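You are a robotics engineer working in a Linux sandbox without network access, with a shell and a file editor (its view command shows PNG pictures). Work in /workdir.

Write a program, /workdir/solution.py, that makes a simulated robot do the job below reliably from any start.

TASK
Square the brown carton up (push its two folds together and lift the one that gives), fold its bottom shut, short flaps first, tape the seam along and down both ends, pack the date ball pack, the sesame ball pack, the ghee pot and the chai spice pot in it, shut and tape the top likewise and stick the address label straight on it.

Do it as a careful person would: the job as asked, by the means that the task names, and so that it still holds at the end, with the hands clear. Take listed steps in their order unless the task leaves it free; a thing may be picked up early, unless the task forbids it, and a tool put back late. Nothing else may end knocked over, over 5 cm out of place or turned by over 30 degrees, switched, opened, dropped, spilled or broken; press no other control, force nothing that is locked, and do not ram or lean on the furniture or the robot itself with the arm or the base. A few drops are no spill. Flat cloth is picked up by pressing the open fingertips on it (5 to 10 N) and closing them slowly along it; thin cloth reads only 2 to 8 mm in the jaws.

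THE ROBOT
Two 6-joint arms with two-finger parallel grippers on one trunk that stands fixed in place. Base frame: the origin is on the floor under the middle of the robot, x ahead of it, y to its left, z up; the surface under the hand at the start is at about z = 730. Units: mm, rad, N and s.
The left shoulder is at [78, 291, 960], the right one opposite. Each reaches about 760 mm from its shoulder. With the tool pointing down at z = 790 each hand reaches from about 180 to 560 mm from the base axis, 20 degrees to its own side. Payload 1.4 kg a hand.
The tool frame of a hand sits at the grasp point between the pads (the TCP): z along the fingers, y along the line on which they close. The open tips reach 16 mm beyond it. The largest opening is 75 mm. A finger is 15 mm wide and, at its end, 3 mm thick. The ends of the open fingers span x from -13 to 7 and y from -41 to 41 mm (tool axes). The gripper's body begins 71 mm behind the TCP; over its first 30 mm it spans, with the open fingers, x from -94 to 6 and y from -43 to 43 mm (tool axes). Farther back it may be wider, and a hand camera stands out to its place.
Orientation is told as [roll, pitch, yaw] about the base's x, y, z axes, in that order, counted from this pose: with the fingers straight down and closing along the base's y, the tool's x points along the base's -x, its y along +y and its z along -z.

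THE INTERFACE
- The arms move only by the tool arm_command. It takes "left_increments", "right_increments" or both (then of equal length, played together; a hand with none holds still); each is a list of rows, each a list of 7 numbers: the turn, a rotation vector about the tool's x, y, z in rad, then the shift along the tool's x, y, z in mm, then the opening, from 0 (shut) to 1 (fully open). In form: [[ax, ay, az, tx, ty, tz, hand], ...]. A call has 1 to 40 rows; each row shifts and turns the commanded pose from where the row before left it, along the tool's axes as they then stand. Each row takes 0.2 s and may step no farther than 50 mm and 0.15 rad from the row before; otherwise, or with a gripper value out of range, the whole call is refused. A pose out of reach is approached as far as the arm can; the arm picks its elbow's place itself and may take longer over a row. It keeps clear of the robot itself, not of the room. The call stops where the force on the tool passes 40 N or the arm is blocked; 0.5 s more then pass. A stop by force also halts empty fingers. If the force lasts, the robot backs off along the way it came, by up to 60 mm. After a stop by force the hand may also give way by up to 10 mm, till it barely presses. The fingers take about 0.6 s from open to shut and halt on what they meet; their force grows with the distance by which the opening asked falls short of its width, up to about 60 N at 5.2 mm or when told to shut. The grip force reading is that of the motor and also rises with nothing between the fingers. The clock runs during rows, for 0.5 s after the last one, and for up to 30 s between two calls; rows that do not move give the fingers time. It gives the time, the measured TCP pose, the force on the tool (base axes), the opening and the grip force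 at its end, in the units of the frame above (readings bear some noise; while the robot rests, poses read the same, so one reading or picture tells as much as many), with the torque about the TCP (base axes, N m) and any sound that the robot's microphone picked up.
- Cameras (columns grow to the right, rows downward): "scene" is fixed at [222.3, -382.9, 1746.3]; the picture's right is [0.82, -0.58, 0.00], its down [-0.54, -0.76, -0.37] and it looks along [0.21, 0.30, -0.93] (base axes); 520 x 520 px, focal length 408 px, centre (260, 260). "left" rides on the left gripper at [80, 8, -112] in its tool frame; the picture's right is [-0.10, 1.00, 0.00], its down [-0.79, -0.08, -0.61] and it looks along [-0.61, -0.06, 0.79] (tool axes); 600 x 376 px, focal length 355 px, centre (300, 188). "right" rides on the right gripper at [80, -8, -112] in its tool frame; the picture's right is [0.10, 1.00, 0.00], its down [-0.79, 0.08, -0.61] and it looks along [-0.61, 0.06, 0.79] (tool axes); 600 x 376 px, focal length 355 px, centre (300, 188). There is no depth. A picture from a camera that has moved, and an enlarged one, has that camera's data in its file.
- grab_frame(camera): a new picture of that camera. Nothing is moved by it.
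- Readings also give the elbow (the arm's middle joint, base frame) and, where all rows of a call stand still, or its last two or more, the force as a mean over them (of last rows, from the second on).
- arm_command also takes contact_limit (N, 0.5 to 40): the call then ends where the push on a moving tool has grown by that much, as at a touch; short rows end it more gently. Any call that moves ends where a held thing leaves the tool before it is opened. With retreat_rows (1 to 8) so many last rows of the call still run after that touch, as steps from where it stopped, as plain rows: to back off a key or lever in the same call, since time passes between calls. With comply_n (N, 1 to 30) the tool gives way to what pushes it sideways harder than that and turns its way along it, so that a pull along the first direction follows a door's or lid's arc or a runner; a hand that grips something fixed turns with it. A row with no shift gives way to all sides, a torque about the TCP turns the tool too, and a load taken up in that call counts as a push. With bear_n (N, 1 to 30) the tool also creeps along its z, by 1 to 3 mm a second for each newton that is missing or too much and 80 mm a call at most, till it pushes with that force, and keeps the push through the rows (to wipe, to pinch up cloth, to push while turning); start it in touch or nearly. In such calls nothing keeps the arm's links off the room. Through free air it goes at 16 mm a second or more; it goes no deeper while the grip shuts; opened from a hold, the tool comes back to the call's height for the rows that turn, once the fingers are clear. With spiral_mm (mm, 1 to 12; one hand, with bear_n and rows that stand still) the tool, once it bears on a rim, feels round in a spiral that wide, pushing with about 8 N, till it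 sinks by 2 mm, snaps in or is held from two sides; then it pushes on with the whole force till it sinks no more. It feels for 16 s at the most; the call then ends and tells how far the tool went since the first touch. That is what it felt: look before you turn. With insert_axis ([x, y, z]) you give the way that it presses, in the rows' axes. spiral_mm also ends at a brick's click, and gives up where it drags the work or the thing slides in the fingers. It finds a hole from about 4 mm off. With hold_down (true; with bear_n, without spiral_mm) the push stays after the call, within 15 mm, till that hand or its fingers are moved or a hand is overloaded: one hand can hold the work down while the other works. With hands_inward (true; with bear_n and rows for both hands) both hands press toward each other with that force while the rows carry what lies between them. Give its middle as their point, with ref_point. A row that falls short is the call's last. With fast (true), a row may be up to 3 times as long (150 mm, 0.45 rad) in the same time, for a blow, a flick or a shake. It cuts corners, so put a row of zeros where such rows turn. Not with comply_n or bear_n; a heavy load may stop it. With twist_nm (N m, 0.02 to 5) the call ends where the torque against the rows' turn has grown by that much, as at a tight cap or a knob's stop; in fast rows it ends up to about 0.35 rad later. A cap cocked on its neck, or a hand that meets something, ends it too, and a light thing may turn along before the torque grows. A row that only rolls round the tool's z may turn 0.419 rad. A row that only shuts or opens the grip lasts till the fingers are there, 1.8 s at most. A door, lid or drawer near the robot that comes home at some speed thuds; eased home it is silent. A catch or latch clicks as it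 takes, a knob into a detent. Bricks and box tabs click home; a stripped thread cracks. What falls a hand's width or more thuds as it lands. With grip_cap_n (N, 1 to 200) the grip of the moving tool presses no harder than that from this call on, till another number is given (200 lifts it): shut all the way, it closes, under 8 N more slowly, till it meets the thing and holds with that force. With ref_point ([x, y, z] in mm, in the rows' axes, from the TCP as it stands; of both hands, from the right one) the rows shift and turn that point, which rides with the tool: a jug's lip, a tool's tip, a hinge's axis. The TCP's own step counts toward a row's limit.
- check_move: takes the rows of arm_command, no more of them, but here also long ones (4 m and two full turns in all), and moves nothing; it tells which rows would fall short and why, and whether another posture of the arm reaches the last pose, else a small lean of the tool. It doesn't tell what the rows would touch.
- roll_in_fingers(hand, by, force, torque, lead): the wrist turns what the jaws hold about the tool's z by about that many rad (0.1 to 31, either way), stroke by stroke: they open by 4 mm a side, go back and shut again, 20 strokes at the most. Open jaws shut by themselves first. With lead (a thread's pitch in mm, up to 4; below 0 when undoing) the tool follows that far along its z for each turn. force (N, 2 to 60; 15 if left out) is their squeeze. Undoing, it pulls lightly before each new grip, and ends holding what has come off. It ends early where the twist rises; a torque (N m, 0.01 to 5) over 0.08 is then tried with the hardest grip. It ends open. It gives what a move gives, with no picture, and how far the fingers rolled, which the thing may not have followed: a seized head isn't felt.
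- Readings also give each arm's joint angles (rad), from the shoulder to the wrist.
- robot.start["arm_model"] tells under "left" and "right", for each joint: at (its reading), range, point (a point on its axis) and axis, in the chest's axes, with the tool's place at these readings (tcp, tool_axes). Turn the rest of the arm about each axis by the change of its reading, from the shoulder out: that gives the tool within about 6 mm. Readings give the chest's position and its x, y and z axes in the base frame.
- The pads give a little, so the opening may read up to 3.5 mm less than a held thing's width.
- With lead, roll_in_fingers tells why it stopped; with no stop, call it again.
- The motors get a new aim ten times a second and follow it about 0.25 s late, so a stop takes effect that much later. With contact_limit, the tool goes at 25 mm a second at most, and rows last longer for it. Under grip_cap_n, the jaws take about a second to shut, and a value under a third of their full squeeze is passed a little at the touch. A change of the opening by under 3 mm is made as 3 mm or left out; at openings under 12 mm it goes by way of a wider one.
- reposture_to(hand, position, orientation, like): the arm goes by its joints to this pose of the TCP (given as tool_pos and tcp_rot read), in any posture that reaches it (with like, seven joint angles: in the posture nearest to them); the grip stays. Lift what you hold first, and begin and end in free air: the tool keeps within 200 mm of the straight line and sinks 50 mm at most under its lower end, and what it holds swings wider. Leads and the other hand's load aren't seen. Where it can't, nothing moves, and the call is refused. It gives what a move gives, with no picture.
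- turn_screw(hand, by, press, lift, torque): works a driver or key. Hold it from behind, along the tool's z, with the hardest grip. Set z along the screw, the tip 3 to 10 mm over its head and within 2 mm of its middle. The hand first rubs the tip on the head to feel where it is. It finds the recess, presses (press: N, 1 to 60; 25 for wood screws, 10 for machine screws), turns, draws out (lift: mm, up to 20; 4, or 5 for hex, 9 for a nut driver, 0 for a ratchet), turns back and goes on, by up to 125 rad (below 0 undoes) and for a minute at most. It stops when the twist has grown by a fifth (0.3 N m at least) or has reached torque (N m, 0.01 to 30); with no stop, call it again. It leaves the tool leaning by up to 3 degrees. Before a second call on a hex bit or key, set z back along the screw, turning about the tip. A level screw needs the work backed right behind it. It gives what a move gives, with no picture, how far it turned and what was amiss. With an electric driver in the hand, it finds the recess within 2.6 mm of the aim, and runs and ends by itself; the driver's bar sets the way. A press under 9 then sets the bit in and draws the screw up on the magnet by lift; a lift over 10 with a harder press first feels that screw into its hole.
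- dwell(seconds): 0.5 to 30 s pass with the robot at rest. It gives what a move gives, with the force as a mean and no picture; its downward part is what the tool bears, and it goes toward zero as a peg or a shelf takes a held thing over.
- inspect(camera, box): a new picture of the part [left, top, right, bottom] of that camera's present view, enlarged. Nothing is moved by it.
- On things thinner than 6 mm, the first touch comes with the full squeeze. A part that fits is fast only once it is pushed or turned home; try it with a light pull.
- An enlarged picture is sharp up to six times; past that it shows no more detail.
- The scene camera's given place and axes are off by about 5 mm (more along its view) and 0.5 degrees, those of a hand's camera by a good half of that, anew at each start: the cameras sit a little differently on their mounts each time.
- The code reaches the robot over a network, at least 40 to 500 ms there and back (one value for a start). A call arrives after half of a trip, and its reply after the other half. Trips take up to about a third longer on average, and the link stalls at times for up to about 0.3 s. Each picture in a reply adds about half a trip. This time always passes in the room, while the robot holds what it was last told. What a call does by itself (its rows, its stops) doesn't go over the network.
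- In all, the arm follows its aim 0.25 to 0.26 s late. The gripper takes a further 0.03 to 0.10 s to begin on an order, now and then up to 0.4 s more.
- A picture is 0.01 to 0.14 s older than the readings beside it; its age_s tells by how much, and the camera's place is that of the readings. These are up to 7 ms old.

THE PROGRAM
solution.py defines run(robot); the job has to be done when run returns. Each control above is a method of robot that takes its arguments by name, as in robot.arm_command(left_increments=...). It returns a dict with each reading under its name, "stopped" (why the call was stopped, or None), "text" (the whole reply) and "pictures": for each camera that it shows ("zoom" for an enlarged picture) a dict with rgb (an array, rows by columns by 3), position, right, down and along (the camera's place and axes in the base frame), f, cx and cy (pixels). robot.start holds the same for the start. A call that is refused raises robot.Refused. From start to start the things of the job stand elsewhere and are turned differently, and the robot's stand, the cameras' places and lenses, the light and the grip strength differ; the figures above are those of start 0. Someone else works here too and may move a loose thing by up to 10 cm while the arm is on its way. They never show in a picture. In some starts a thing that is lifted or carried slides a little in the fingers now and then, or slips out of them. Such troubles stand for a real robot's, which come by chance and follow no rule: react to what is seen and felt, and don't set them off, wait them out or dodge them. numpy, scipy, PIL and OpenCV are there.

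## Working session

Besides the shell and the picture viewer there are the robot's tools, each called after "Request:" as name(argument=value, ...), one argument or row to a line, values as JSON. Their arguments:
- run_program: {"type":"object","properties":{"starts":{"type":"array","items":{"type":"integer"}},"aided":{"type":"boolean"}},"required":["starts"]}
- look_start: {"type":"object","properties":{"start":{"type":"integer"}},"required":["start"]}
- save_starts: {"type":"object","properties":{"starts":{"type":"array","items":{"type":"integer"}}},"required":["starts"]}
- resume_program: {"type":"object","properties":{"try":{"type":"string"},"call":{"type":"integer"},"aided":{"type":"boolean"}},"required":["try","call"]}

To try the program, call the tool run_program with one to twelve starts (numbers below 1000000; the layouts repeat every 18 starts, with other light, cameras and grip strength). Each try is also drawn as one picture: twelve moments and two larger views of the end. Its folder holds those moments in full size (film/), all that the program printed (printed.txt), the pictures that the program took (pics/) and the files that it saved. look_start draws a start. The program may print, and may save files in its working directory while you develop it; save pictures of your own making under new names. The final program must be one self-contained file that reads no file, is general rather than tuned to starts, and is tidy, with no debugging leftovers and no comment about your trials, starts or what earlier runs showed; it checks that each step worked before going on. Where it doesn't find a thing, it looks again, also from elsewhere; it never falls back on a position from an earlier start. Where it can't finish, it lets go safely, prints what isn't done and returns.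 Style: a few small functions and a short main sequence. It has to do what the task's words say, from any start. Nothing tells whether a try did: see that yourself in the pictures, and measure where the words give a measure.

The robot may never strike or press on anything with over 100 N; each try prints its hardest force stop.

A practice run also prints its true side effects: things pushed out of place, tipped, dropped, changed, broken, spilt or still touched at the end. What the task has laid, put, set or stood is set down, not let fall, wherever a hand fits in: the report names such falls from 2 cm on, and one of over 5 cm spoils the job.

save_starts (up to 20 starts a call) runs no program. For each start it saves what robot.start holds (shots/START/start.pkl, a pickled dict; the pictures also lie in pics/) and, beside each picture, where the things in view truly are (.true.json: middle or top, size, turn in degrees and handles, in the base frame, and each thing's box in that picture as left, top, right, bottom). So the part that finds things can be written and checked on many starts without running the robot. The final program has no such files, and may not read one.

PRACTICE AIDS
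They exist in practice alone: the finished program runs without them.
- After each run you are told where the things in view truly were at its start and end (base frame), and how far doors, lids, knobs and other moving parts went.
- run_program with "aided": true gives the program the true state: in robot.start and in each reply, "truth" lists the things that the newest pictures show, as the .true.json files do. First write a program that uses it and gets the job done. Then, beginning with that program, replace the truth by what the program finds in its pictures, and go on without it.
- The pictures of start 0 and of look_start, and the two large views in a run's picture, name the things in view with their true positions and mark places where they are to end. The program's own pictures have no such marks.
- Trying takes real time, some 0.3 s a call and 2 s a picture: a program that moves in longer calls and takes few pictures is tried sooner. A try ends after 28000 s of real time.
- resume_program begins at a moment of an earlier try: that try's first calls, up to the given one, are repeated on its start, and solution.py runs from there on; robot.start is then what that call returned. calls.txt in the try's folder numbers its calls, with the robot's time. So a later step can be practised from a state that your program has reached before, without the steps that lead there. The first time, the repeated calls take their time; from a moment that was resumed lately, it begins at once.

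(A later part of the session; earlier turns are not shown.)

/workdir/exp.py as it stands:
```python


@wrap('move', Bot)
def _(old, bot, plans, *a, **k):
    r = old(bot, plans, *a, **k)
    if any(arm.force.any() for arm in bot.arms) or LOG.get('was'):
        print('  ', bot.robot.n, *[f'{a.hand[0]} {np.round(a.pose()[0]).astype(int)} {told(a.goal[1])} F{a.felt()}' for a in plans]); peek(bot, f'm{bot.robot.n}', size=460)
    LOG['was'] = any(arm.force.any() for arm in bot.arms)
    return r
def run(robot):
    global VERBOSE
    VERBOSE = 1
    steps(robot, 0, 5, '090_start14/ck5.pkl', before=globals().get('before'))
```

```bash
cd /workdir && wc -l src/*.py && cat mk.sh f.sh r.sh && cat src/a_core.py
```

```text
  356 src/a_core.py
  164 src/b_see.py
  145 src/c_things.py
  149 src/d_bot.py
  210 src/e_look.py
  219 src/f_square.py
  130 src/g_fold.py
  165 src/h_gun.py
   84 src/i_pack.py
   67 src/j_label.py
   16 src/k_main.py
  226 src/z_dev.py
 1931 total
#!/bin/bash
cd /workdir; cat src/[a-z]_*.py exp.py > solution.py
#!/bin/bash
# f.sh last [extra]: fresh run
cd /workdir; { echo; echo; [ -n "$2" ] && cat $2; echo "def run(robot):"; echo "    steps(robot, 0, $1, before=globals().get('before'))"; } > exp.py; ./mk.sh
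#!/bin/bash
# r.sh run first last [verbose] [extra-file]: resume from a step
cd /workdir; d=$(basename $(ls -d runs/$1* | head -1))
{ echo; echo; [ -n "$5" ] && cat $5; echo "def run(robot):"; echo "    global VERBOSE"; echo "    VERBOSE = ${4:-1}"; echo "    steps(robot, 0, $3, '$d/ck$2.pkl', before=globals().get('before'))"; } > exp.py; ./mk.sh
python3 - <<E
import pickletools,pickle,sys,types
class U(pickle.Unpickler):
    def find_class(s,m,n): return type(n,(),{}) if m=='sol' else super().find_class(m,n)
print('$d', U(open('runs/$d/ck$2.pkl','rb')).load()[1])
E
"""Square up, tape, pack, seal and label a carton with two arms. Units: mm, N, degrees unless noted."""
import functools
import itertools
import re

import cv2
import numpy as np
from scipy.optimize import least_squares
from scipy.sparse.csgraph import dijkstra
from scipy.spatial.distance import cdist
from scipy.spatial.transform import Rotation


class Failed(Exception):
    """A step did not work out."""


# ---------------------------------------------------------------- geometry

EX, EY, EZ = np.eye(3)
DOWN = np.diag([-1., 1., -1.])
norm = np.linalg.norm


def dot(a, b):
    return (a * b).sum(-1)


def unit(v):
    return v / norm(v, axis=-1, keepdims=True)


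def rot(vector):
    return Rotation.from_rotvec(vector).as_matrix()


def rotvec(R):
    return Rotation.from_matrix(R).as_rotvec()


def Rx(angle):
    return rot(np.multiply.outer(np.radians(angle), EX))


def Ry(angle):
    return rot(np.multiply.outer(np.radians(angle), EY))


def Rz(angle):
    return rot(np.multiply.outer(np.radians(angle), EZ))


def arc(angle, a, b):
    """The direction that lies `angle` from a toward b."""
    return np.cos(np.radians(angle)) * a + np.sin(np.radians(angle)) * b


def heading(v):
    return np.degrees(np.arctan2(v[1], v[0]))


def frame(x, z):
    return np.column_stack([x, np.cross(z, x), z])


def grid(*values):
    """Every combination, as one array for each list of values."""
    return np.array(list(itertools.product(*values)), float).T


def box(centre, size, R=np.eye(3)):
    return np.array(centre, float), np.array(size, float) / 2, R


def camera_axes(picture):
    return np.column_stack([picture['right'], picture['down'], picture['along']])


def gaps(balls, boxes, others=()):
    """Distance of each ball (x, y, z, radius) from the nearest box or other ball."""
    points = balls[..., :3].reshape(-1, 3).T.astype(np.float32)
    best = np.full(points.shape[1], 500, np.float32)
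    for centre, half, R in boxes:
        out = abs(np.float32(R.T) @ points - np.float32(centre @ R)[:, None]) - np.float32(half)[:, None]
        best = np.minimum(best, np.sqrt((np.maximum(out, 0) ** 2).sum(0)) + np.minimum(out.max(0), 0))
    for some in np.array_split(np.float32(others).reshape(-1, 4), 8) if len(others) else ():
        squares = (points ** 2).sum(0) + (some[:, :3] ** 2).sum(1)[:, None] - 2 * some[:, :3] @ points
        best = np.minimum(best, (np.sqrt(abs(squares)) - some[:, 3:]).min(0, initial=500))
    return best.reshape(balls.shape[:-1]) - balls[..., 3]


# ---------------------------------------------------------------- arm model (joint angles in rad)

Q_LOW = np.array([-2.583, -1.535, .42, -1.535, .2, -2.059])
Q_HIGH = np.array([3.019, 2.059, 2.85, 1.535, 2.94, 2.059])
STIFFNESS = np.array([80, 80, 80, 10, 10, 10.])          # N m / rad of the joint servos
FRICTION = np.array([.4, .6, .6, .08, .05, .04])         # N m
FLEX = np.radians([.04, .04, .02, .4, .7, .7])           # per N m, unseen by the encoders
BACKLASH = np.radians([0, 0, 0, .15, .15, 0])
TIP = np.array([-3, 0, 16.])


def shoulder(side):
    return np.array([60, 300 * side, 960.])


def chain(side, q):
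    """Tool position and axes, and each joint's point and axis."""
    q0, q1, q2, q3, q4, q5 = np.degrees(np.moveaxis(q, -1, 0))[..., None]
    out = arc(-side * q0, EX, EY)
    across, up = np.cross(EZ, out), EZ + 0 * out
    fore, hand, swing = q1 + q2 - 90, q1 + q2 + q3 - 90, side * (q4 - 90)
    base = shoulder(side) + 0 * out
    elbow = base + 20 * out + 264 * arc(q1, up, out)
    wrist = elbow + 245 * arc(fore, out, -up) + 60 * arc(fore, up, out)
    ahead, above = arc(hand, out, -up), arc(hand, up, out)
    knuckle = wrist + 74 * ahead
    z = arc(swing, ahead, across)
    y = arc(-side * q5, arc(swing, across, -ahead), above)
    x = np.cross(y, z)
    return (knuckle + 166.3 * z + 44 * x, np.stack([x, y, z], -1),
            np.stack([base, base + 20 * out, elbow, wrist, knuckle, knuckle], -2),
            np.stack([-side * up, across, across, across, side * above, -side * z], -2))


def solve(side, p, R):
    """Joint angles for tool poses."""
    x, z = R[..., 0], R[..., 2]
    knuckle = p - 166.3 * z - 44 * x - shoulder(side)
    out = unit(knuckle * [1, 1, 0])
    pitch = np.arctan2(-z[..., 2], dot(z, out))
    r, h = dot(knuckle, out) - 20 - 74 * np.cos(pitch), knuckle[..., 2] + 74 * np.sin(pitch)
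    span = np.hypot(r, h)
    q1 = np.arctan2(r, h) - np.arccos(np.clip((264 ** 2 + span ** 2 - 245 ** 2 - 60 ** 2) / (528 * span), -1, 1))
    fore = np.arctan2(264 * np.cos(q1) - h, r - 264 * np.sin(q1)) + np.arctan2(60, 245)
    level = -arc(np.degrees(pitch)[..., None], EZ, out)
    return np.stack([-side * np.arctan2(out[..., 1], out[..., 0]), q1, fore - q1 + np.pi / 2, pitch - fore,
                     np.pi / 2 + side * np.arcsin(np.clip(dot(z, np.cross(EZ, out)), -1, 1)),
                     -side * np.arctan2(dot(np.cross(level, x), z), dot(level, x))], -1)


def torques(links, force, at):
    """Joint torques of a force that acts at a point of the tool."""
    p, R, points, axes = links
    return dot(np.cross((p + R @ at)[..., None, :] - points, np.asarray(force)[..., None, :]), axes) / 1000


def own_weight(links):
    _, R, points, axes = links
    middles = [*np.moveaxis(points[..., 1:, :] + points[..., [2, 3, 4, 5, 5], :], -2, 0) / 2]
    middles[4] = middles[4] + 80 * R[..., 2]
    return sum(dot(np.cross(c[..., None, :] - points, -9.81e-3 * mass * EZ), axes) * (np.arange(6) <= k + 1)
               for k, (mass, c) in enumerate(zip((1.2, 1., .45, .4, .7), middles)))


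def hand_balls(opening):
    """The gripper and its camera as balls in the tool frame."""
    finger = ((14, 2, -11), (6, 3, -19), (-4, 4, -28), (-16, 5, -39), (-30, 7, -52), (-46, 9, -72), (-60, 11, -94))
    return np.array([(x, s * (opening / 2 + r), z, r) for z, r, back in finger for s in (1, -1)
                     for x in np.linspace(5 - r, back + r, 2 - back // 36)]
                    + [(x, y, -85, 17) for x in (-80, -56, -32, -8) for y in (-29, 0, 29)]
                    + [(-44, 0, -120, 36), (-44, 0, -150, 36), (88, 0, -120, 22)]
                    + [(x, 0, -125, 9) for x in (5, 25, 45, 62)], float)


def link_balls(side, q):
    _, _, points, axes = chain(side, q)
    shares = ((1, .25), (1, .6), (2, 0), (2, .25), (2, .5), (2, .75), (3, 0), (3, .5), (4, 0))
    motor = points[..., 4, :] + 30 * side * axes[..., 4, :]
    centres = np.stack([(1 - k) * points[..., i, :] + k * points[..., i + 1, :] for i, k in shares] + [motor], -2)
    return np.concatenate([centres, np.full(centres.shape[:-1] + (1,), 44.)], -1)


class Arm:
    """One arm. `goal` is the true pose wanted of its working `point`, which is to push with `force`."""

    def __init__(self, hand, reply):
        self.hand, self.side = hand, 1 if hand == 'left' else -1
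        self.errors = np.zeros(17)                       # joint offsets, base shift and tilt, camera shift and turn
        self.point, self.grip = TIP, 1.
        self.mass, self.centre, self.held = 0, np.zeros(3), np.zeros((0, 4))
        self.read(reply)
        self.restart()
        (p, R), picture = self.reading, reply['pictures'][hand]
        self.mount = (picture['position'] - p) @ R, R.T @ camera_axes(picture)

    def read(self, reply):
        self.q = np.delete(reply[self.hand + '_joint angles'], 2)
        self.reading = (np.array(reply[self.hand + '_tool_pos'], float),
                        Rotation.from_euler('xyz', reply[self.hand + '_tcp_rot']).as_matrix() @ DOWN)
        self.opening = reply[self.hand + '_opening']

    def restart(self):
        """Go on from where the arm stands, as the robot does after a stop."""
        self.command, self.force, self.trim = self.reading, np.zeros(3), np.zeros(6)
        self.goal = self.pose()

    def strain(self, links, force):
        return torques(links, -9.81 * self.mass * EZ, self.centre) - torques(links, force, self.point)

    def bend(self, q, force):
        links = chain(self.side, q)
        load = own_weight(links) + self.strain(links, force)
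        return self.errors[:6] + FLEX * load + BACKLASH * np.tanh(load / .1)

    def tool(self, q=None):
        """The true tool pose at these joint readings."""
        q = self.q if q is None else q
        p, R = chain(self.side, q + self.bend(q, self.force))[:2]
        tilt, base = rot([*self.errors[9:11], 0]), shoulder(self.side)
        return (p - base) @ tilt.T + base + self.errors[6:9], tilt @ R

    def camera(self, tcp, R):
        return tcp + R @ (self.mount[0] + self.errors[11:14]), R @ rot(self.errors[14:]) @ self.mount[1]

    def pose(self):
        p, R = self.tool()
        return p + R @ self.point, R

    def correct(self, bear=np.zeros(3)):
        """Trim the command by what the point misses of its goal, except the way it bears on something."""
        miss = self.goal[0] - self.pose()[0]
        rest = (miss @ bear) * bear
        self.trim = self.trim + .7 * (self.motors(self.goal[0] - rest, self.goal[1], self.force)[0] - self.q)
        return norm(miss - rest)

    def use(self, point):
        """Work with another point of the tool."""
        p, R = self.goal
        self.goal, self.point = (p + R @ (np.array(point) - self.point), R), np.array(point, float)

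    def motors(self, p, R, force):
        """Joint readings at a true pose of the working point, and the command that holds it there."""
        tilt, base = rot([*self.errors[9:11], 0]), shoulder(self.side)
        q = solve(self.side, (p - R @ self.point - base - self.errors[6:9]) @ tilt + base, tilt.T @ R)
        seen = q - self.bend(q, force)
        return seen, seen - self.strain(chain(self.side, q), force) / STIFFNESS

    def aim(self, p, R, force):
        command = self.motors(p, R, force)[1] + self.trim
        return chain(self.side, np.clip(command, Q_LOW + .004, Q_HIGH - .004))[:2]

    def effort(self, *ways):
        """The servos' torques beyond the load, and those of a newton along each of these ways; in units of joint friction."""
        links = chain(self.side, self.q)
        torque = STIFFNESS * (solve(self.side, *self.command) - self.q) + self.strain(links, np.zeros(3))
        return np.column_stack([torque, *(torques(links, way, self.point) for way in ways)]) / FRICTION[:, None]

    def felt(self):
        """The force that the working point exerts."""
        effort = self.effort(EX, EY, EZ)
        return np.linalg.lstsq(effort[:, 1:], effort[:, 0], rcond=None)[0]

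    def margin(self, p, R, force=np.zeros(3)):
        """How far (rad) poses are from the arm's limits."""
        both = np.stack(self.motors(p, R, force))
        knuckle = p - R @ (self.point + [44, 0, 166.3]) - shoulder(self.side)
        return np.minimum(np.minimum(both - Q_LOW, Q_HIGH - both).min((0, -1)), norm(knuckle[..., :2], axis=-1) / 200 - .6)

    def shape(self, grip=None):
        return np.vstack([hand_balls(75 * (self.grip if grip is None else grip)), self.held])

    def balls(self, p, R, grip=None):
        """The arm with its load, at poses of the working point."""
        shape, tcp = self.shape(grip), p - R @ self.point
        hand = tcp[..., None, :] + shape[:, :3] @ np.swapaxes(R, -1, -2)
        hand = np.concatenate([hand, np.broadcast_to(shape[:, 3:], hand.shape[:-1] + (1,))], -1)
        return np.concatenate([hand, link_balls(self.side, solve(self.side, tcp, R))], -2)

    def room(self, p, R, force, grip=None):
        """The arm where it is, and where its command lies as it pushes; the robot guards the latter."""
        tcp, turn = chain(self.side, solve(self.side, p - R @ self.point, R) - np.subtract(*self.motors(p, R, force)))[:2]
        return np.concatenate([self.balls(p, R, grip), self.balls(tcp + turn @ self.point, turn, grip)], -2)

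    def slack(self, R, p, boxes, force=np.zeros(3), others=(), grip=None, **_):
        """Clearance beyond a safety distance that shrinks to a touch at the working point."""
        reach = norm(self.shape(grip)[:, :3] - self.point, axis=1)
        wanted = np.append(np.clip(.2 * reach - 9, -9, 10), [15] * 10)
        slack = (gaps(self.balls(p, R, grip), boxes) - wanted).min(-1)
        return np.minimum(slack, gaps(self.room(p, R, force, grip), (), others).min(-1) - 22) if len(others) else slack


# ---------------------------------------------------------------- planning

TURNS = np.array([Rz(way) @ Ry(-tilt) @ Rz(yaw - way) @ DOWN for tilt in range(0, 78, 7) for yaw in range(-180, 180, 15)
                  for way in np.linspace(0, 360, int(tilt * .55) + 1, endpoint=False)])


def risk(margin, slack):
    return 1000 * np.maximum(.02 - margin, 0) + 80 * np.maximum(.12 - margin, 0) + 3 * np.maximum(.3 - margin, 0) \
        + np.maximum(-slack, 0) + np.maximum(10 - slack, 0) / 10


def apart(A, B):
    """Angles (rad) between all rotations of two sets."""
    return np.arccos(np.clip((np.float32(A.reshape(-1, 9) @ B.reshape(-1, 9).T) - 1) / 2, -1, 1))


def orient(arm, ways, turns=TURNS, steady=3.):
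    """Give each waypoint (p, force, grip, boxes, others) the tool axes that keep clear and within reach.

    A waypoint may bring its own `turns`, with a `p` and a `cost` for each, and the `axes` in which the tool
    is to stay steady. Returns the cost of the choice."""
    total, layers = None, []
    for way in ways:
        Rs, force = way.get('turns', turns), way.get('force', np.zeros(3))
        ps = np.broadcast_to(way['p'], (len(Rs), 3))
        margin, cost = arm.margin(ps, Rs, force), np.broadcast_to(way.get('cost', 0), len(Rs))
        fit = np.argsort(-margin)[:max(20, (margin > .03).sum())]
        ps, Rs = ps[fit], Rs[fit]
        cost = cost[fit] + risk(margin[fit], arm.slack(**dict(way, p=ps, R=Rs)))
        cost = cost + norm(np.subtract(*arm.motors(ps, Rs, force)), axis=-1) * 3
        best = np.argsort(cost)[:900]
        ps, Rs, cost, links = ps[best], Rs[best], cost[best], None
        local = way.get('axes', np.eye(3)).T @ Rs
        if layers:
            turn = apart(local, before)
            swerve = cdist(ps - way['p'].reshape(-1, 3).mean(0), layers[-1][0] - middle) / 100
            steps = total + steady * (turn + 4 * turn ** 2 + swerve + 4 * swerve ** 2)
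            links, cost = steps.argmin(1), cost + steps.min(1)
        total, middle, before = cost, way['p'].reshape(-1, 3).mean(0), local
        layers.append((ps, Rs, links))
    i = total.argmin()
    for way, (ps, Rs, links) in zip(ways[::-1], layers[::-1]):
        way['p'], way['R'], i = ps[i], Rs[i], None if links is None else links[i]
    return total.min()


def route(arm, p, R, boxes, others):
    """Waypoints to a pose, straight in joint space between detours that keep clear of everything."""
    poses = [arm.goal, (p, R)]
    for at, turn in poses[:2]:
        back, home = -turn[:, 2], unit((shoulder(arm.side) - at) * [1, 1, 0])
        poses += [(at + d * v, turn) for d in (40, 90, 160) for v in (EZ, back, EZ + home, back + EZ)]
    poses += [(shoulder(arm.side) + Rz(way) @ [r, 0, z], Rz(way) @ Ry(-tilt) @ Rz(roll) @ DOWN)
              for way in range(-60, 61, 20) for r, z, tilt in ((330, 0, 20), (420, 130, 55)) for roll in (-70, 0, 70)]
    at, turn = map(np.array, zip(*poses))
    nodes = solve(arm.side, at - turn @ arm.point, turn)[(arm.margin(at, turn) > .03) | (np.arange(len(at)) < 2)]
    length = norm((nodes[:, None] - nodes) * [500, 400, 300, 250, 200, 130], axis=-1)
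    cost, legs = length + 40, {}
    for _ in range(250):
        before, path = dijkstra(cost, indices=0, return_predecessors=True)[1], [1]
        while path[0]:
            path.insert(0, before[path[0]])
        unknown = [leg for leg in zip(path, path[1:]) if leg not in legs]
        for i, j in unknown:
            tcp, turn = chain(arm.side, np.linspace(nodes[i], nodes[j], int(length[i, j] / 14) + 2)[1:])[:2]
            at = tcp + turn @ arm.point
            balls = arm.balls(at, turn)
            gap = np.minimum(gaps(balls, boxes).min(-1), gaps(balls, (), others).min(-1))
            cost[i, j] += (np.maximum(28 - gap, 0) ** 2 / 6 + 300 * np.maximum(5 - gap, 0)
                           + 3000 * np.maximum(-arm.margin(at, turn), 0)).sum()
            legs[i, j] = [dict(p=a, R=b) for a, b in zip(at[::-3], turn[::-3])][::-1]
        if not unknown:
            break
    return [way for leg in zip(path, path[1:]) for way in legs[leg]]
```

```bash
cd /workdir && cat src/b_see.py src/c_things.py
```

```text
# ---------------------------------------------------------------- fitting shapes to pictures

TINTS = dict(wood=(114, 83, 57), white=(107, 101, 98), cream=(108, 100, 82), purple=(91, 50, 59), orange=(122, 62, 17),
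             green=(53, 96, 51), red=(128, 40, 32), slate=(62, 66, 72))


def shares(rgb):
    rgb = np.float32(rgb) + 1
    return rgb / rgb.sum(-1, keepdims=True)


def blur(image, sigma):
    return cv2.GaussianBlur(image, (0, 0), sigma)


def white_balance(picture):
    """The gains that give the table top its own colour."""
    view = View(picture, picture['position'], camera_axes(picture))
    colours = shares(view.sample(picture['rgb'], grid(range(300, 700, 8), range(-500, 500, 8), [TABLE]).T[None])[0])
    colours = colours[colours[:, 0] - colours[:, 2] > .13]
    return shares(TINTS['wood']) / np.median(colours, 0) if len(colours) > 50 else 1


class View:
    """A picture with its camera's true place. What the arms' balls and these boxes cover is left out."""

    def __init__(self, picture, position, axes, gain=1, balls=np.zeros((0, 4)), boxes=()):
        self.picture, self.position, self.axes, self.f, self.gain = picture, position, axes, picture['f'], gain
        self.middle = np.array([picture['cx'], picture['cy']]) - .5
        self.free, self.blurred = np.ones(picture['rgb'].shape[:2], np.uint8), {}
        for corners, _ in solid_faces(boxes):
            cv2.fillConvexPoly(self.free, np.int32(self.project(corners)), 0)
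        for (u, v), depth, r in zip(self.project(balls[:, :3]), (balls[:, :3] - position) @ axes[:, 2], balls[:, 3]):
            if depth > 1.4 * r:
                cv2.circle(self.free, (int(u), int(v)), int(self.f * (r + 2) / depth), 0, -1)

    def project(self, points):
        local = (points - self.position) @ self.axes
        return self.middle + self.f * local[..., :2] / np.maximum(local[..., 2:], 1)

    def scale(self, point):
        """Pixels to the mm."""
        return self.f / max((point - self.position) @ self.axes[:, 2], 80)

    def sample(self, image, points):
        pixels = np.float32(self.project(points))
        return cv2.remap(image, pixels[..., 0], pixels[..., 1], cv2.INTER_CUBIC)

    def evidence(self):
        """Maps of edges in eight directions, then of each tint."""
        rgb = np.float32(self.picture['rgb'])
        y, x = np.mgrid[-7:8, -7:8]
        slopes = []
        for angle in np.arange(8) * 22.5:
            along, across = arc(angle, x, y), arc(angle, y, -x)
            kernel = across * np.exp(-across ** 2 / 2 - along ** 2 / 14)
            slopes.append(norm(cv2.filter2D(np.log(rgb + 8), -1, kernel / (kernel * across).sum()), axis=-1))
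        busy = .012 + 2 * blur(np.max(slopes, 0), 3)
        edges = [np.clip((slopes[k] - slopes[k - 4]) / busy, 0, .7) - .08 for k in range(8)]
        colour, tints = shares(blur(rgb, .8) * self.gain) - 1 / 3, []
        for tint in shares(list(TINTS.values())) - 1 / 3:
            depth = np.clip(colour @ tint / (tint @ tint), 1, 1.35)         # colours deepen in shadow
            tints.append(np.exp(-((colour - depth[..., None] * tint) ** 2).sum(-1) / .004) - .1)
        return [layer * self.free for layer in edges + tints]

    def evidence_at(self, points, ways, layers, sigma):
        """The evidence for edges that run these ways through the points, or for a tint (layers from 8 on)."""
        if sigma not in self.blurred:
            self.blurred[sigma] = np.pad([blur(layer, sigma) for layer in self.evidence], ((0, 0), (1, 1), (1, 1)))
        maps, pixels = self.blurred[sigma], self.project(points)
        du, dv = np.moveaxis(self.project(points + ways) - pixels, -1, 0)
        layers = np.where(layers < 8, np.rint(np.arctan2(dv, du) * 8 / np.pi).astype(int) % 8, layers)
        u, v = np.moveaxis(np.clip(np.rint(pixels) + 1, 0, np.array(maps.shape[:0:-1]) - 1).astype(int), -1, 0)
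        return maps[layers, v, u]


def rectangle(centre, a, b):
    return np.array([centre + i * np.array(a) + j * np.array(b) for i, j in ((1, 1), (1, -1), (-1, -1), (-1, 1))], float)


def disc(centre, radius):
    return centre + radius * Rz(np.arange(0, 360, 20.))[:, :, 0]


def solid_faces(boxes, tint=None):
    sides = [(centre, (R * half).T) for centre, half, R in boxes]
    return [(rectangle(centre + s * side[k], side[k - 1], side[k - 2]), tint) for centre, side in sides for k in range(3) for s in (1, -1)]


def samples(faces, spacing):
    """Points on the faces' edges with their directions, and points on tinted faces; with the map to look each up in."""
    found = []
    for corners, tint in faces:
        middle = corners.mean(0)
        for a, b in zip(corners, np.roll(corners, 1, 0)):
            count = int(norm(b - a) / spacing) + 1
            for i in range(count):
                p = a + (i + .5) / count * (b - a)
                found.append([*p, *unit(b - a), 0])
                if tint:
                    found.append([*(middle + (.85, .6, .75, .35)[len(found) // 2 % 4] * (p - middle)), *EX, 8 + list(TINTS).index(tint)])
    found = np.array(found)
    return found[:, :3], found[:, 3:6], found[:, 6].astype(int)


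def visible(points, eye, boxes):
    free = np.ones(len(points), bool)
    for centre, half, R in boxes:
        start, ray = (points - centre) @ R, unit(eye - points) @ R + 1e-9
        ends = (np.array([[-1], [1]])[..., None] * np.maximum(half - 1.5, .2) - start) / ray
        free &= np.maximum(ends.min(0).max(1), 4) > ends.max(0).min(1)
    return free


def placed(boxes, pose):
    turn = Rz(pose[3])
    return [(pose[:3] + turn @ centre, half, turn @ R) for centre, half, R in boxes]


class Judge:
    """Scores poses (x, y, z, yaw) of a shape, by those of its samples that the views show at a pose nearby."""

    def __init__(self, views, faces, solids, pose, step):
        size = np.ptp(np.vstack([corners for corners, _ in faces]), axis=0).max()
        points, ways, layers = samples(faces, min(size / 5, 3 + 2.5 * step))
        at, self.parts = points @ Rz(pose[3]).T + pose[:3], []
        for view in views:
            seen = visible(at, view.position, placed(solids, pose))
            sigma = 2 ** np.rint(np.log2(max(.45 * step * view.scale(pose[:3]), .5)))
            self.parts.append((view, points[seen], ways[seen], layers[seen], sigma))

    def evidence(self, poses):
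        turns = Rz(poses[:, 3]).transpose(0, 2, 1)
        return np.hstack([view.evidence_at(points @ turns + poses[:, None, :3], ways @ turns, layers, sigma)
                          for view, points, ways, layers, sigma in self.parts])

    def scores(self, poses):
        return np.concatenate([self.evidence(some).sum(1) for some in np.array_split(poses, len(poses) // 1500 + 1)])

    def sureness(self, pose):
        """Over 1 where both the edges and the tints are found well enough."""
        found, layers = self.evidence(pose[None])[0], np.concatenate([part[3] for part in self.parts])
        shown = np.concatenate([view.sample(view.free, points[None] @ Rz(pose[3]).T + pose[:3])[0] for view, points, *_ in self.parts])
        return min(found[kind].sum() / max(shown[kind].sum(), .45 * kind.sum() / len(self.parts)) / enough
                   for kind, enough in ((layers < 8, .12), (layers >= 8, .2)) if kind.any())


def fit(views, thing, reach, turn):
    """A thing's best pose within reach (x and y) and turn of where it is thought to be; its score, and how sure it is."""
    radius = max(norm(corners[:, :2], axis=1).max() for corners, _ in thing.faces)
    stride = np.array([1, 1, 0, min(57 / radius, turn)])
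    step = first = 4 if np.max(reach) < 30 else 8 if np.max(reach) < 200 else 12
    spans = np.ceil([*np.broadcast_to(reach, 2), 0, turn] / np.maximum(stride * step, 1e-9))
    best, moves = thing.pose[None], grid(*(np.arange(-n, n + 1) for n in spans)).T
    while step > .4:
        judge = Judge(views, thing.faces, thing.solids, best[0], step)
        for _ in range(1 if step == first else 3):
            poses = np.unique((best[:, None] + moves * stride * step).reshape(-1, 4).round(2), axis=0)
            best = poses[np.argsort(-judge.scores(poses))[:int(8 * min(step, 5) ** 2)]]
        moves, step = grid((-1, 0, 1), (-1, 0, 1), (0,), (-1, 0, 1)).T, step / 2
    return best[0], judge.scores(best[:1])[0], judge.sureness(best[0])


# ---------------------------------------------------------------- the things

TABLE = 730
WALLS = (112, 76.5)          # from the carton's middle to its end walls and to its long walls
HINGES = (48, 52)            # and to the creases of its short and its long flaps
FLAP = 74
SHORT, LONG = 0, 1
FLAT = 2                     # the angle between the flat carton's walls
HALF_HEIGHT = 54             # of the shut carton


class Thing:
    """A loose thing: the boxes that it fills and the faces that it is known by, in its own frame."""

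    def __init__(self, name, z, solids, faces, turn=30, mass=0, heavy=(0, 0, 0)):
        self.name, self.solids, self.faces, self.turn = name, solids, faces, turn
        self.pose, self.mass, self.heavy = np.array([500, -130, z, 0.]), mass, np.array(heavy, float)

    @property
    def centre(self):
        return self.pose[:3]

    @property
    def axes(self):
        return Rz(self.pose[3])

    @property
    def size(self):
        return 2 * self.solids[0][1]

    def boxes(self):
        return placed(self.solids, self.pose)

    def corners(self):
        return np.vstack([corners for corners, _ in self.faces]) @ Rz(self.pose[3]).T + self.centre

    def balls(self):
        found = []
        for centre, half, _ in self.solids:
            r = min(*half, 18)
            found += [(*(centre + p), r + 2) for p in grid(*(np.linspace(r - h, h - r, int((h - r) / 15 + 1.9)) for h in half)).T]
        return np.array(found)


class Carton(Thing):
    """The squared carton. Its axes run along it, across it and toward the end that is being shut; its walls meet at `angle`."""

    angle = 87.5

    def __init__(self, pose, stance):
        self.name, self.turn, self.pose, self.stance = 'carton', 30, np.array(pose, float), stance
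        self.angles = {(end, kind, side): 0. for end in (1, -1) for kind in (SHORT, LONG) for side in (1, -1)}

    @property
    def axes(self):
        return Rz(self.pose[3]) @ self.stance

    @property
    def solids(self):
        return self.plates()

    @property
    def faces(self):
        return [plate_face(plate) for plate in self.solids]

    def at(self, *local):
        return self.centre + self.axes @ np.array(local, float)

    def flap(self, kind, side, angle, end=1, axes=None):
        """From the middle to a flap's crease, the way the flap points, and its outward normal."""
        x, y, z = (self.axes if axes is None else axes).T
        middle, out = side * np.array([(x, arc(self.angle - 90, x, y)), (arc(self.angle, x, y), y)][kind])
        return WALLS[kind] * middle + HINGES[kind] * end * z, arc(angle, end * z, -out), arc(angle, out, end * z)

    def plate(self, end, kind, side, angle):
        crease, along, normal = self.flap(kind, side, angle, end, self.stance)
        return box(crease + FLAP / 2 * along, (FLAP, (146, 218)[kind], 4), frame(along, normal))

    def plates(self, angles=()):
        walls = []
        for kind, side in itertools.product((SHORT, LONG), (1, -1)):
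            crease, up, out = self.flap(kind, side, 0, 1, self.stance)
            walls.append(box(crease - HINGES[kind] * up, (2 * HINGES[kind], 2 * WALLS[1 - kind], 4), frame(up, out)))
        return walls + [self.plate(*flap, angle) for flap, angle in {**self.angles, **dict(angles)}.items()]

    def boxes(self, angles=()):
        return placed(self.plates(angles), self.pose)


def plate_face(plate):
    centre, half, R = plate
    return rectangle(centre, half[0] * R[:, 0], half[1] * R[:, 1]), None


class Tube(Thing):
    """The carton as it lies, opened by an angle. Its x runs toward the top flaps, its y toward the fold that stays on the table."""

    def __init__(self, angle):
        folds = np.cumsum([(0, 186, -8), -222 * EY, 152 * arc(angle, -EY, EZ) + 3 * EZ, 222 * EY], 0)
        solids = [box((a + b) / 2, (249, norm(b - a) - 3, 4), frame(EX, np.cross(EX, unit(b - a)))) for a, b in zip(folds, np.roll(folds, 1, 0))]
        faces = [plate_face((centre, half * [k, 1, 1], R)) for centre, half, R in solids for k in (1, .4)]
        super().__init__('carton', TABLE + 10, solids, faces, 40)
        self.angle = angle


def flat_carton():
    carton = Tube(FLAT)
    slots = [rectangle((87.5 * side, 35, 0), 37 * EX, 3 * EY) for side in (1, -1)]
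    carton.faces = [(face, None) for face in (rectangle(0 * EZ, 125 * EX, 182.5 * EY), rectangle(0 * EZ, 50 * EX, 186 * EY), *slots, *slots)]
    carton.solids = [box((0, 0, -5), (249, 372, 10))]
    return carton


def ball_pack(name, tint):
    solids = [box((0, 0, 0), (135, 42, 38))]
    return Thing(name, TABLE + 31, solids, solid_faces(solids, tint) + [(rectangle(19 * EZ, 64.5 * EX, 18.5 * EY), None)], 90, .09)


def pot(name, tint, height, mass):
    return Thing(name, TABLE + 12 + height / 2, [box((0, 0, 0), (50, 50, height))], [(disc(height / 2 * EZ, 24), tint)], 0, mass)


def tape_gun():
    """Its x runs from the handle to the roller, its y toward the roll."""
    solids = [box((-90, -16.5, 2), (126, 21, 33)), box((35, 8, 0), (106, 106, 50)), box((112, -32, 0), (60, 40, 50))]
    discs = [(disc((35.5, 8.5, 24), 55), None), (disc((35.5, 8.5, 24), 38), 'red'), (disc((141.5, -51, 25), 12), None)]
    return Thing('tape gun', TABLE + 29, solids, solid_faces(solids[:1], 'red') + discs, 50, .5, (20, 0, 0))


def address_label():
    """It lies on its feeder, and its end toward -x overhangs."""
    feeder, label = box((30.5, 0, -39), (109, 118, 72)), box((0, 0, -1), (114, 76, 2))
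    return Thing('label', TABLE + 75, [feeder, label], solid_faces([feeder], 'slate') + [(rectangle(0 * EZ, 57 * EX, 38 * EY), 'white')], 45)


def leaflet():
    up, back = Ry(30)[:, 2], Ry(30)[:, 0]
    return Thing('leaflet', TABLE, [box(152 * up + 10 * back, (20, 420, 304), Ry(30))], [(rectangle(152 * up, 210 * EY, 152 * up), 'white')], 15)


def order_board():
    solids = [box((0, 0, 0), (170, 270, 12))]
    return Thing('board', TABLE + 6, solids, solid_faces(solids), 90)
```

```bash
cd /workdir && cat src/d_bot.py
```

```text
# ---------------------------------------------------------------- motion

class Bot:
    """Both arms, the cameras, and what is known of the room."""

    def __init__(self, robot):
        self.robot, self.scene, self.scene_error = robot, robot.start['pictures']['scene'], np.zeros(6)
        self.arms = self.left, self.right = Arm('left', robot.start), Arm('right', robot.start)
        self.room = {'table': box((500, 0, TABLE - 100), (900, 2000, 200)), 'stand': box((0, 0, 790), (320, 920, 200)),
                     'wall': box((500, 640, 1000), (1500, 200, 1000))}
        self.gains = {camera: white_balance(picture) for camera, picture in robot.start['pictures'].items()}
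        self.things, self.heard = {}, []

    @property
    def carton(self):
        return self.things['carton']

    def boxes(self, *but):
        return [b for name, b in self.room.items() if name not in but] \
            + [b for name, thing in self.things.items() if name not in but for b in thing.boxes()]

    def other(self, arm):
        other = self.right if arm is self.left else self.left
        return other.room(*other.goal, other.force)

    def move(self, plans, step=25, **options):
        """Play waypoints (p, R, force, grip; what is left out stays) on one or both arms. False if stopped."""
        rows = {arm: [] for arm in plans}
        if not plans:
            return True
        for ways in zip(*plans.values()):
            ends = [(way.get('p', arm.goal[0]), way.get('R', arm.goal[1]), way.get('force', arm.force) * np.ones(3))
                    for arm, way in zip(plans, ways)]
            count = max(row_count(arm, end, step) for arm, end in zip(plans, ends))
            for arm, way, end in zip(plans, ways, ends):
                arm.grip = way.get('grip', arm.grip)
                rows[arm] += make_rows(arm, end, count)
        for i in range(0, len(rows[arm]), 40):
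            reply = self.robot.arm_command(**{arm.hand + '_increments': rows[arm][i:i + 40] for arm in plans}, **options)
            self.heard += re.findall(r'\b(rip|snap|thud)\b', reply['text'])
            for arm in self.arms:
                arm.read(reply)
            if reply['stopped'] or 'out of reach' in reply['text']:
                for arm in plans:
                    arm.restart()
                return False
        return True

    def go(self, arm, step=25, **way):
        return self.move({arm: [way]}, step)

    def jaws(self, arm, opening, force=200):
        """Open or shut, and wait till the fingers stand still."""
        for _ in range(6):
            before = arm.opening
            self.move({arm: [dict(grip=opening / 75), {}]}, grip_cap_n=force)
            if abs(arm.opening - before) < .6:
                break

    def settle(self, *arms, times=2):
        """Work off what the soft joints lag behind their goal."""
        for _ in range(times):
            for arm in arms:
                arm.correct()
            self.move({arm: [{}] for arm in arms})

    def follow(self, plans, within=3.5, step=8):
        """Go through waypoints one at a time, making up for the load."""
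        for ways in zip(*plans.values()):
            for _ in range(4):
                moved = self.move({arm: [way] for arm, way in zip(plans, ways)}, step)
                lag = max([arm.correct(way.get('bear', np.zeros(3))) for arm, way in zip(plans, ways)]) if moved else np.inf
                if lag < within:
                    break
            if lag > 20:
                raise Failed('a hand is held up')

    def relax(self, *arms):
        for arm in arms:
            arm.trim = np.zeros(6)
        self.move({arm: [dict(force=0)] for arm in arms}, 12)

    def travel(self, arm, p, R, grip=None):
        """Go through free air, around everything known."""
        arm.trim, arm.force = np.zeros(6), np.zeros(3)
        arm.grip = arm.grip if grip is None else grip
        for berth in (25, 60, 100):
            if self.move({arm: route(arm, p, R, self.boxes(), self.other(arm) + [0, 0, 0, berth])}, 40):
                return
        raise Failed(f'the {arm.hand} arm is held up')

    def start(self, plans):
        """Bring each arm to the first of its waypoints."""
        for arm, (way, *_) in plans.items():
            self.travel(arm, way['p'], way['R'], way.get('grip'))
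        self.settle(*plans)

    def park(self, *arms):
        """Swing outward, clear of the table and of the scene camera's view."""
        for arm in arms or self.arms:
            arm.use(TIP)
            turn = Rz(25 if arm.side > 0 else -112)
            p = shoulder(arm.side) + turn @ [245, 0, 10]
            if norm(p - arm.goal[0]) > 10:
                self.travel(arm, p, turn @ DOWN)

    def scene_camera(self, picture):
        return picture['position'] + self.scene_error[:3], rot(self.scene_error[3:]) @ camera_axes(picture)

    def balls(self):
        return np.vstack([arm.balls(*arm.pose(), arm.opening / 75) for arm in self.arms])

    def hand_view(self, arm):
        picture = self.robot.grab_frame(camera=arm.hand)['pictures'][arm.hand]
        return View(picture, *arm.camera(*arm.tool()), self.gains[arm.hand], self.balls())

    def scene_view(self, points, around=0, covered=()):
        """The part of the scene camera's view that holds these points and so many mm around them."""
        whole = View(self.scene, *self.scene_camera(self.scene))
        pixels, size = whole.project(points), len(whole.free)
        side = np.clip(np.ptp(pixels, axis=0).max() + 2 * around * whole.scale(points.mean(0)), size / 6, size)
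        corner = np.clip((pixels.min(0) + pixels.max(0) - side) / 2, 0, size - side)
        picture = self.robot.inspect(camera='scene', box=np.int32([*corner, *(corner + side)]).tolist())['pictures']['zoom']
        return View(picture, *self.scene_camera(picture), self.gains['scene'], self.balls(), covered)


def row_count(arm, end, step):
    p, R = arm.aim(*end)
    return int(max(norm(p - arm.command[0]) / step, norm(end[0] - arm.goal[0]) / step,
                   norm(rotvec(arm.command[1].T @ R)) / .12)) + 1


def make_rows(arm, end, count):
    """Increments that take the arm evenly from its goal and force to new ones."""
    (p0, R0), f0, (p1, R1, f1) = arm.goal, arm.force, end
    aim = arm.aim(p0, R0, f0)
    shift, turn, rows = arm.command[0] - aim[0], rotvec(arm.command[1] @ aim[1].T), []
    for k in np.arange(1, count + 1) / count:
        p, R = arm.aim(p0 + k * (p1 - p0), R0 @ rot(k * rotvec(R0.T @ R1)), f0 + k * (f1 - f0))
        p, R = p + (1 - k) * shift, rot((1 - k) * turn) @ R
        last, axes = arm.command
        parts = int(max(norm(p - last) / 48, norm(rotvec(axes.T @ R)) / .145)) + 1
        part = rotvec(axes.T @ R) / parts
        rows += [[*part, *(axes @ rot(i * part)).T @ (p - last) / parts, arm.grip] for i in range(parts)]
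        arm.command = p, R
    arm.goal, arm.force = (p1, R1), f1
    return np.array(rows).tolist()
```

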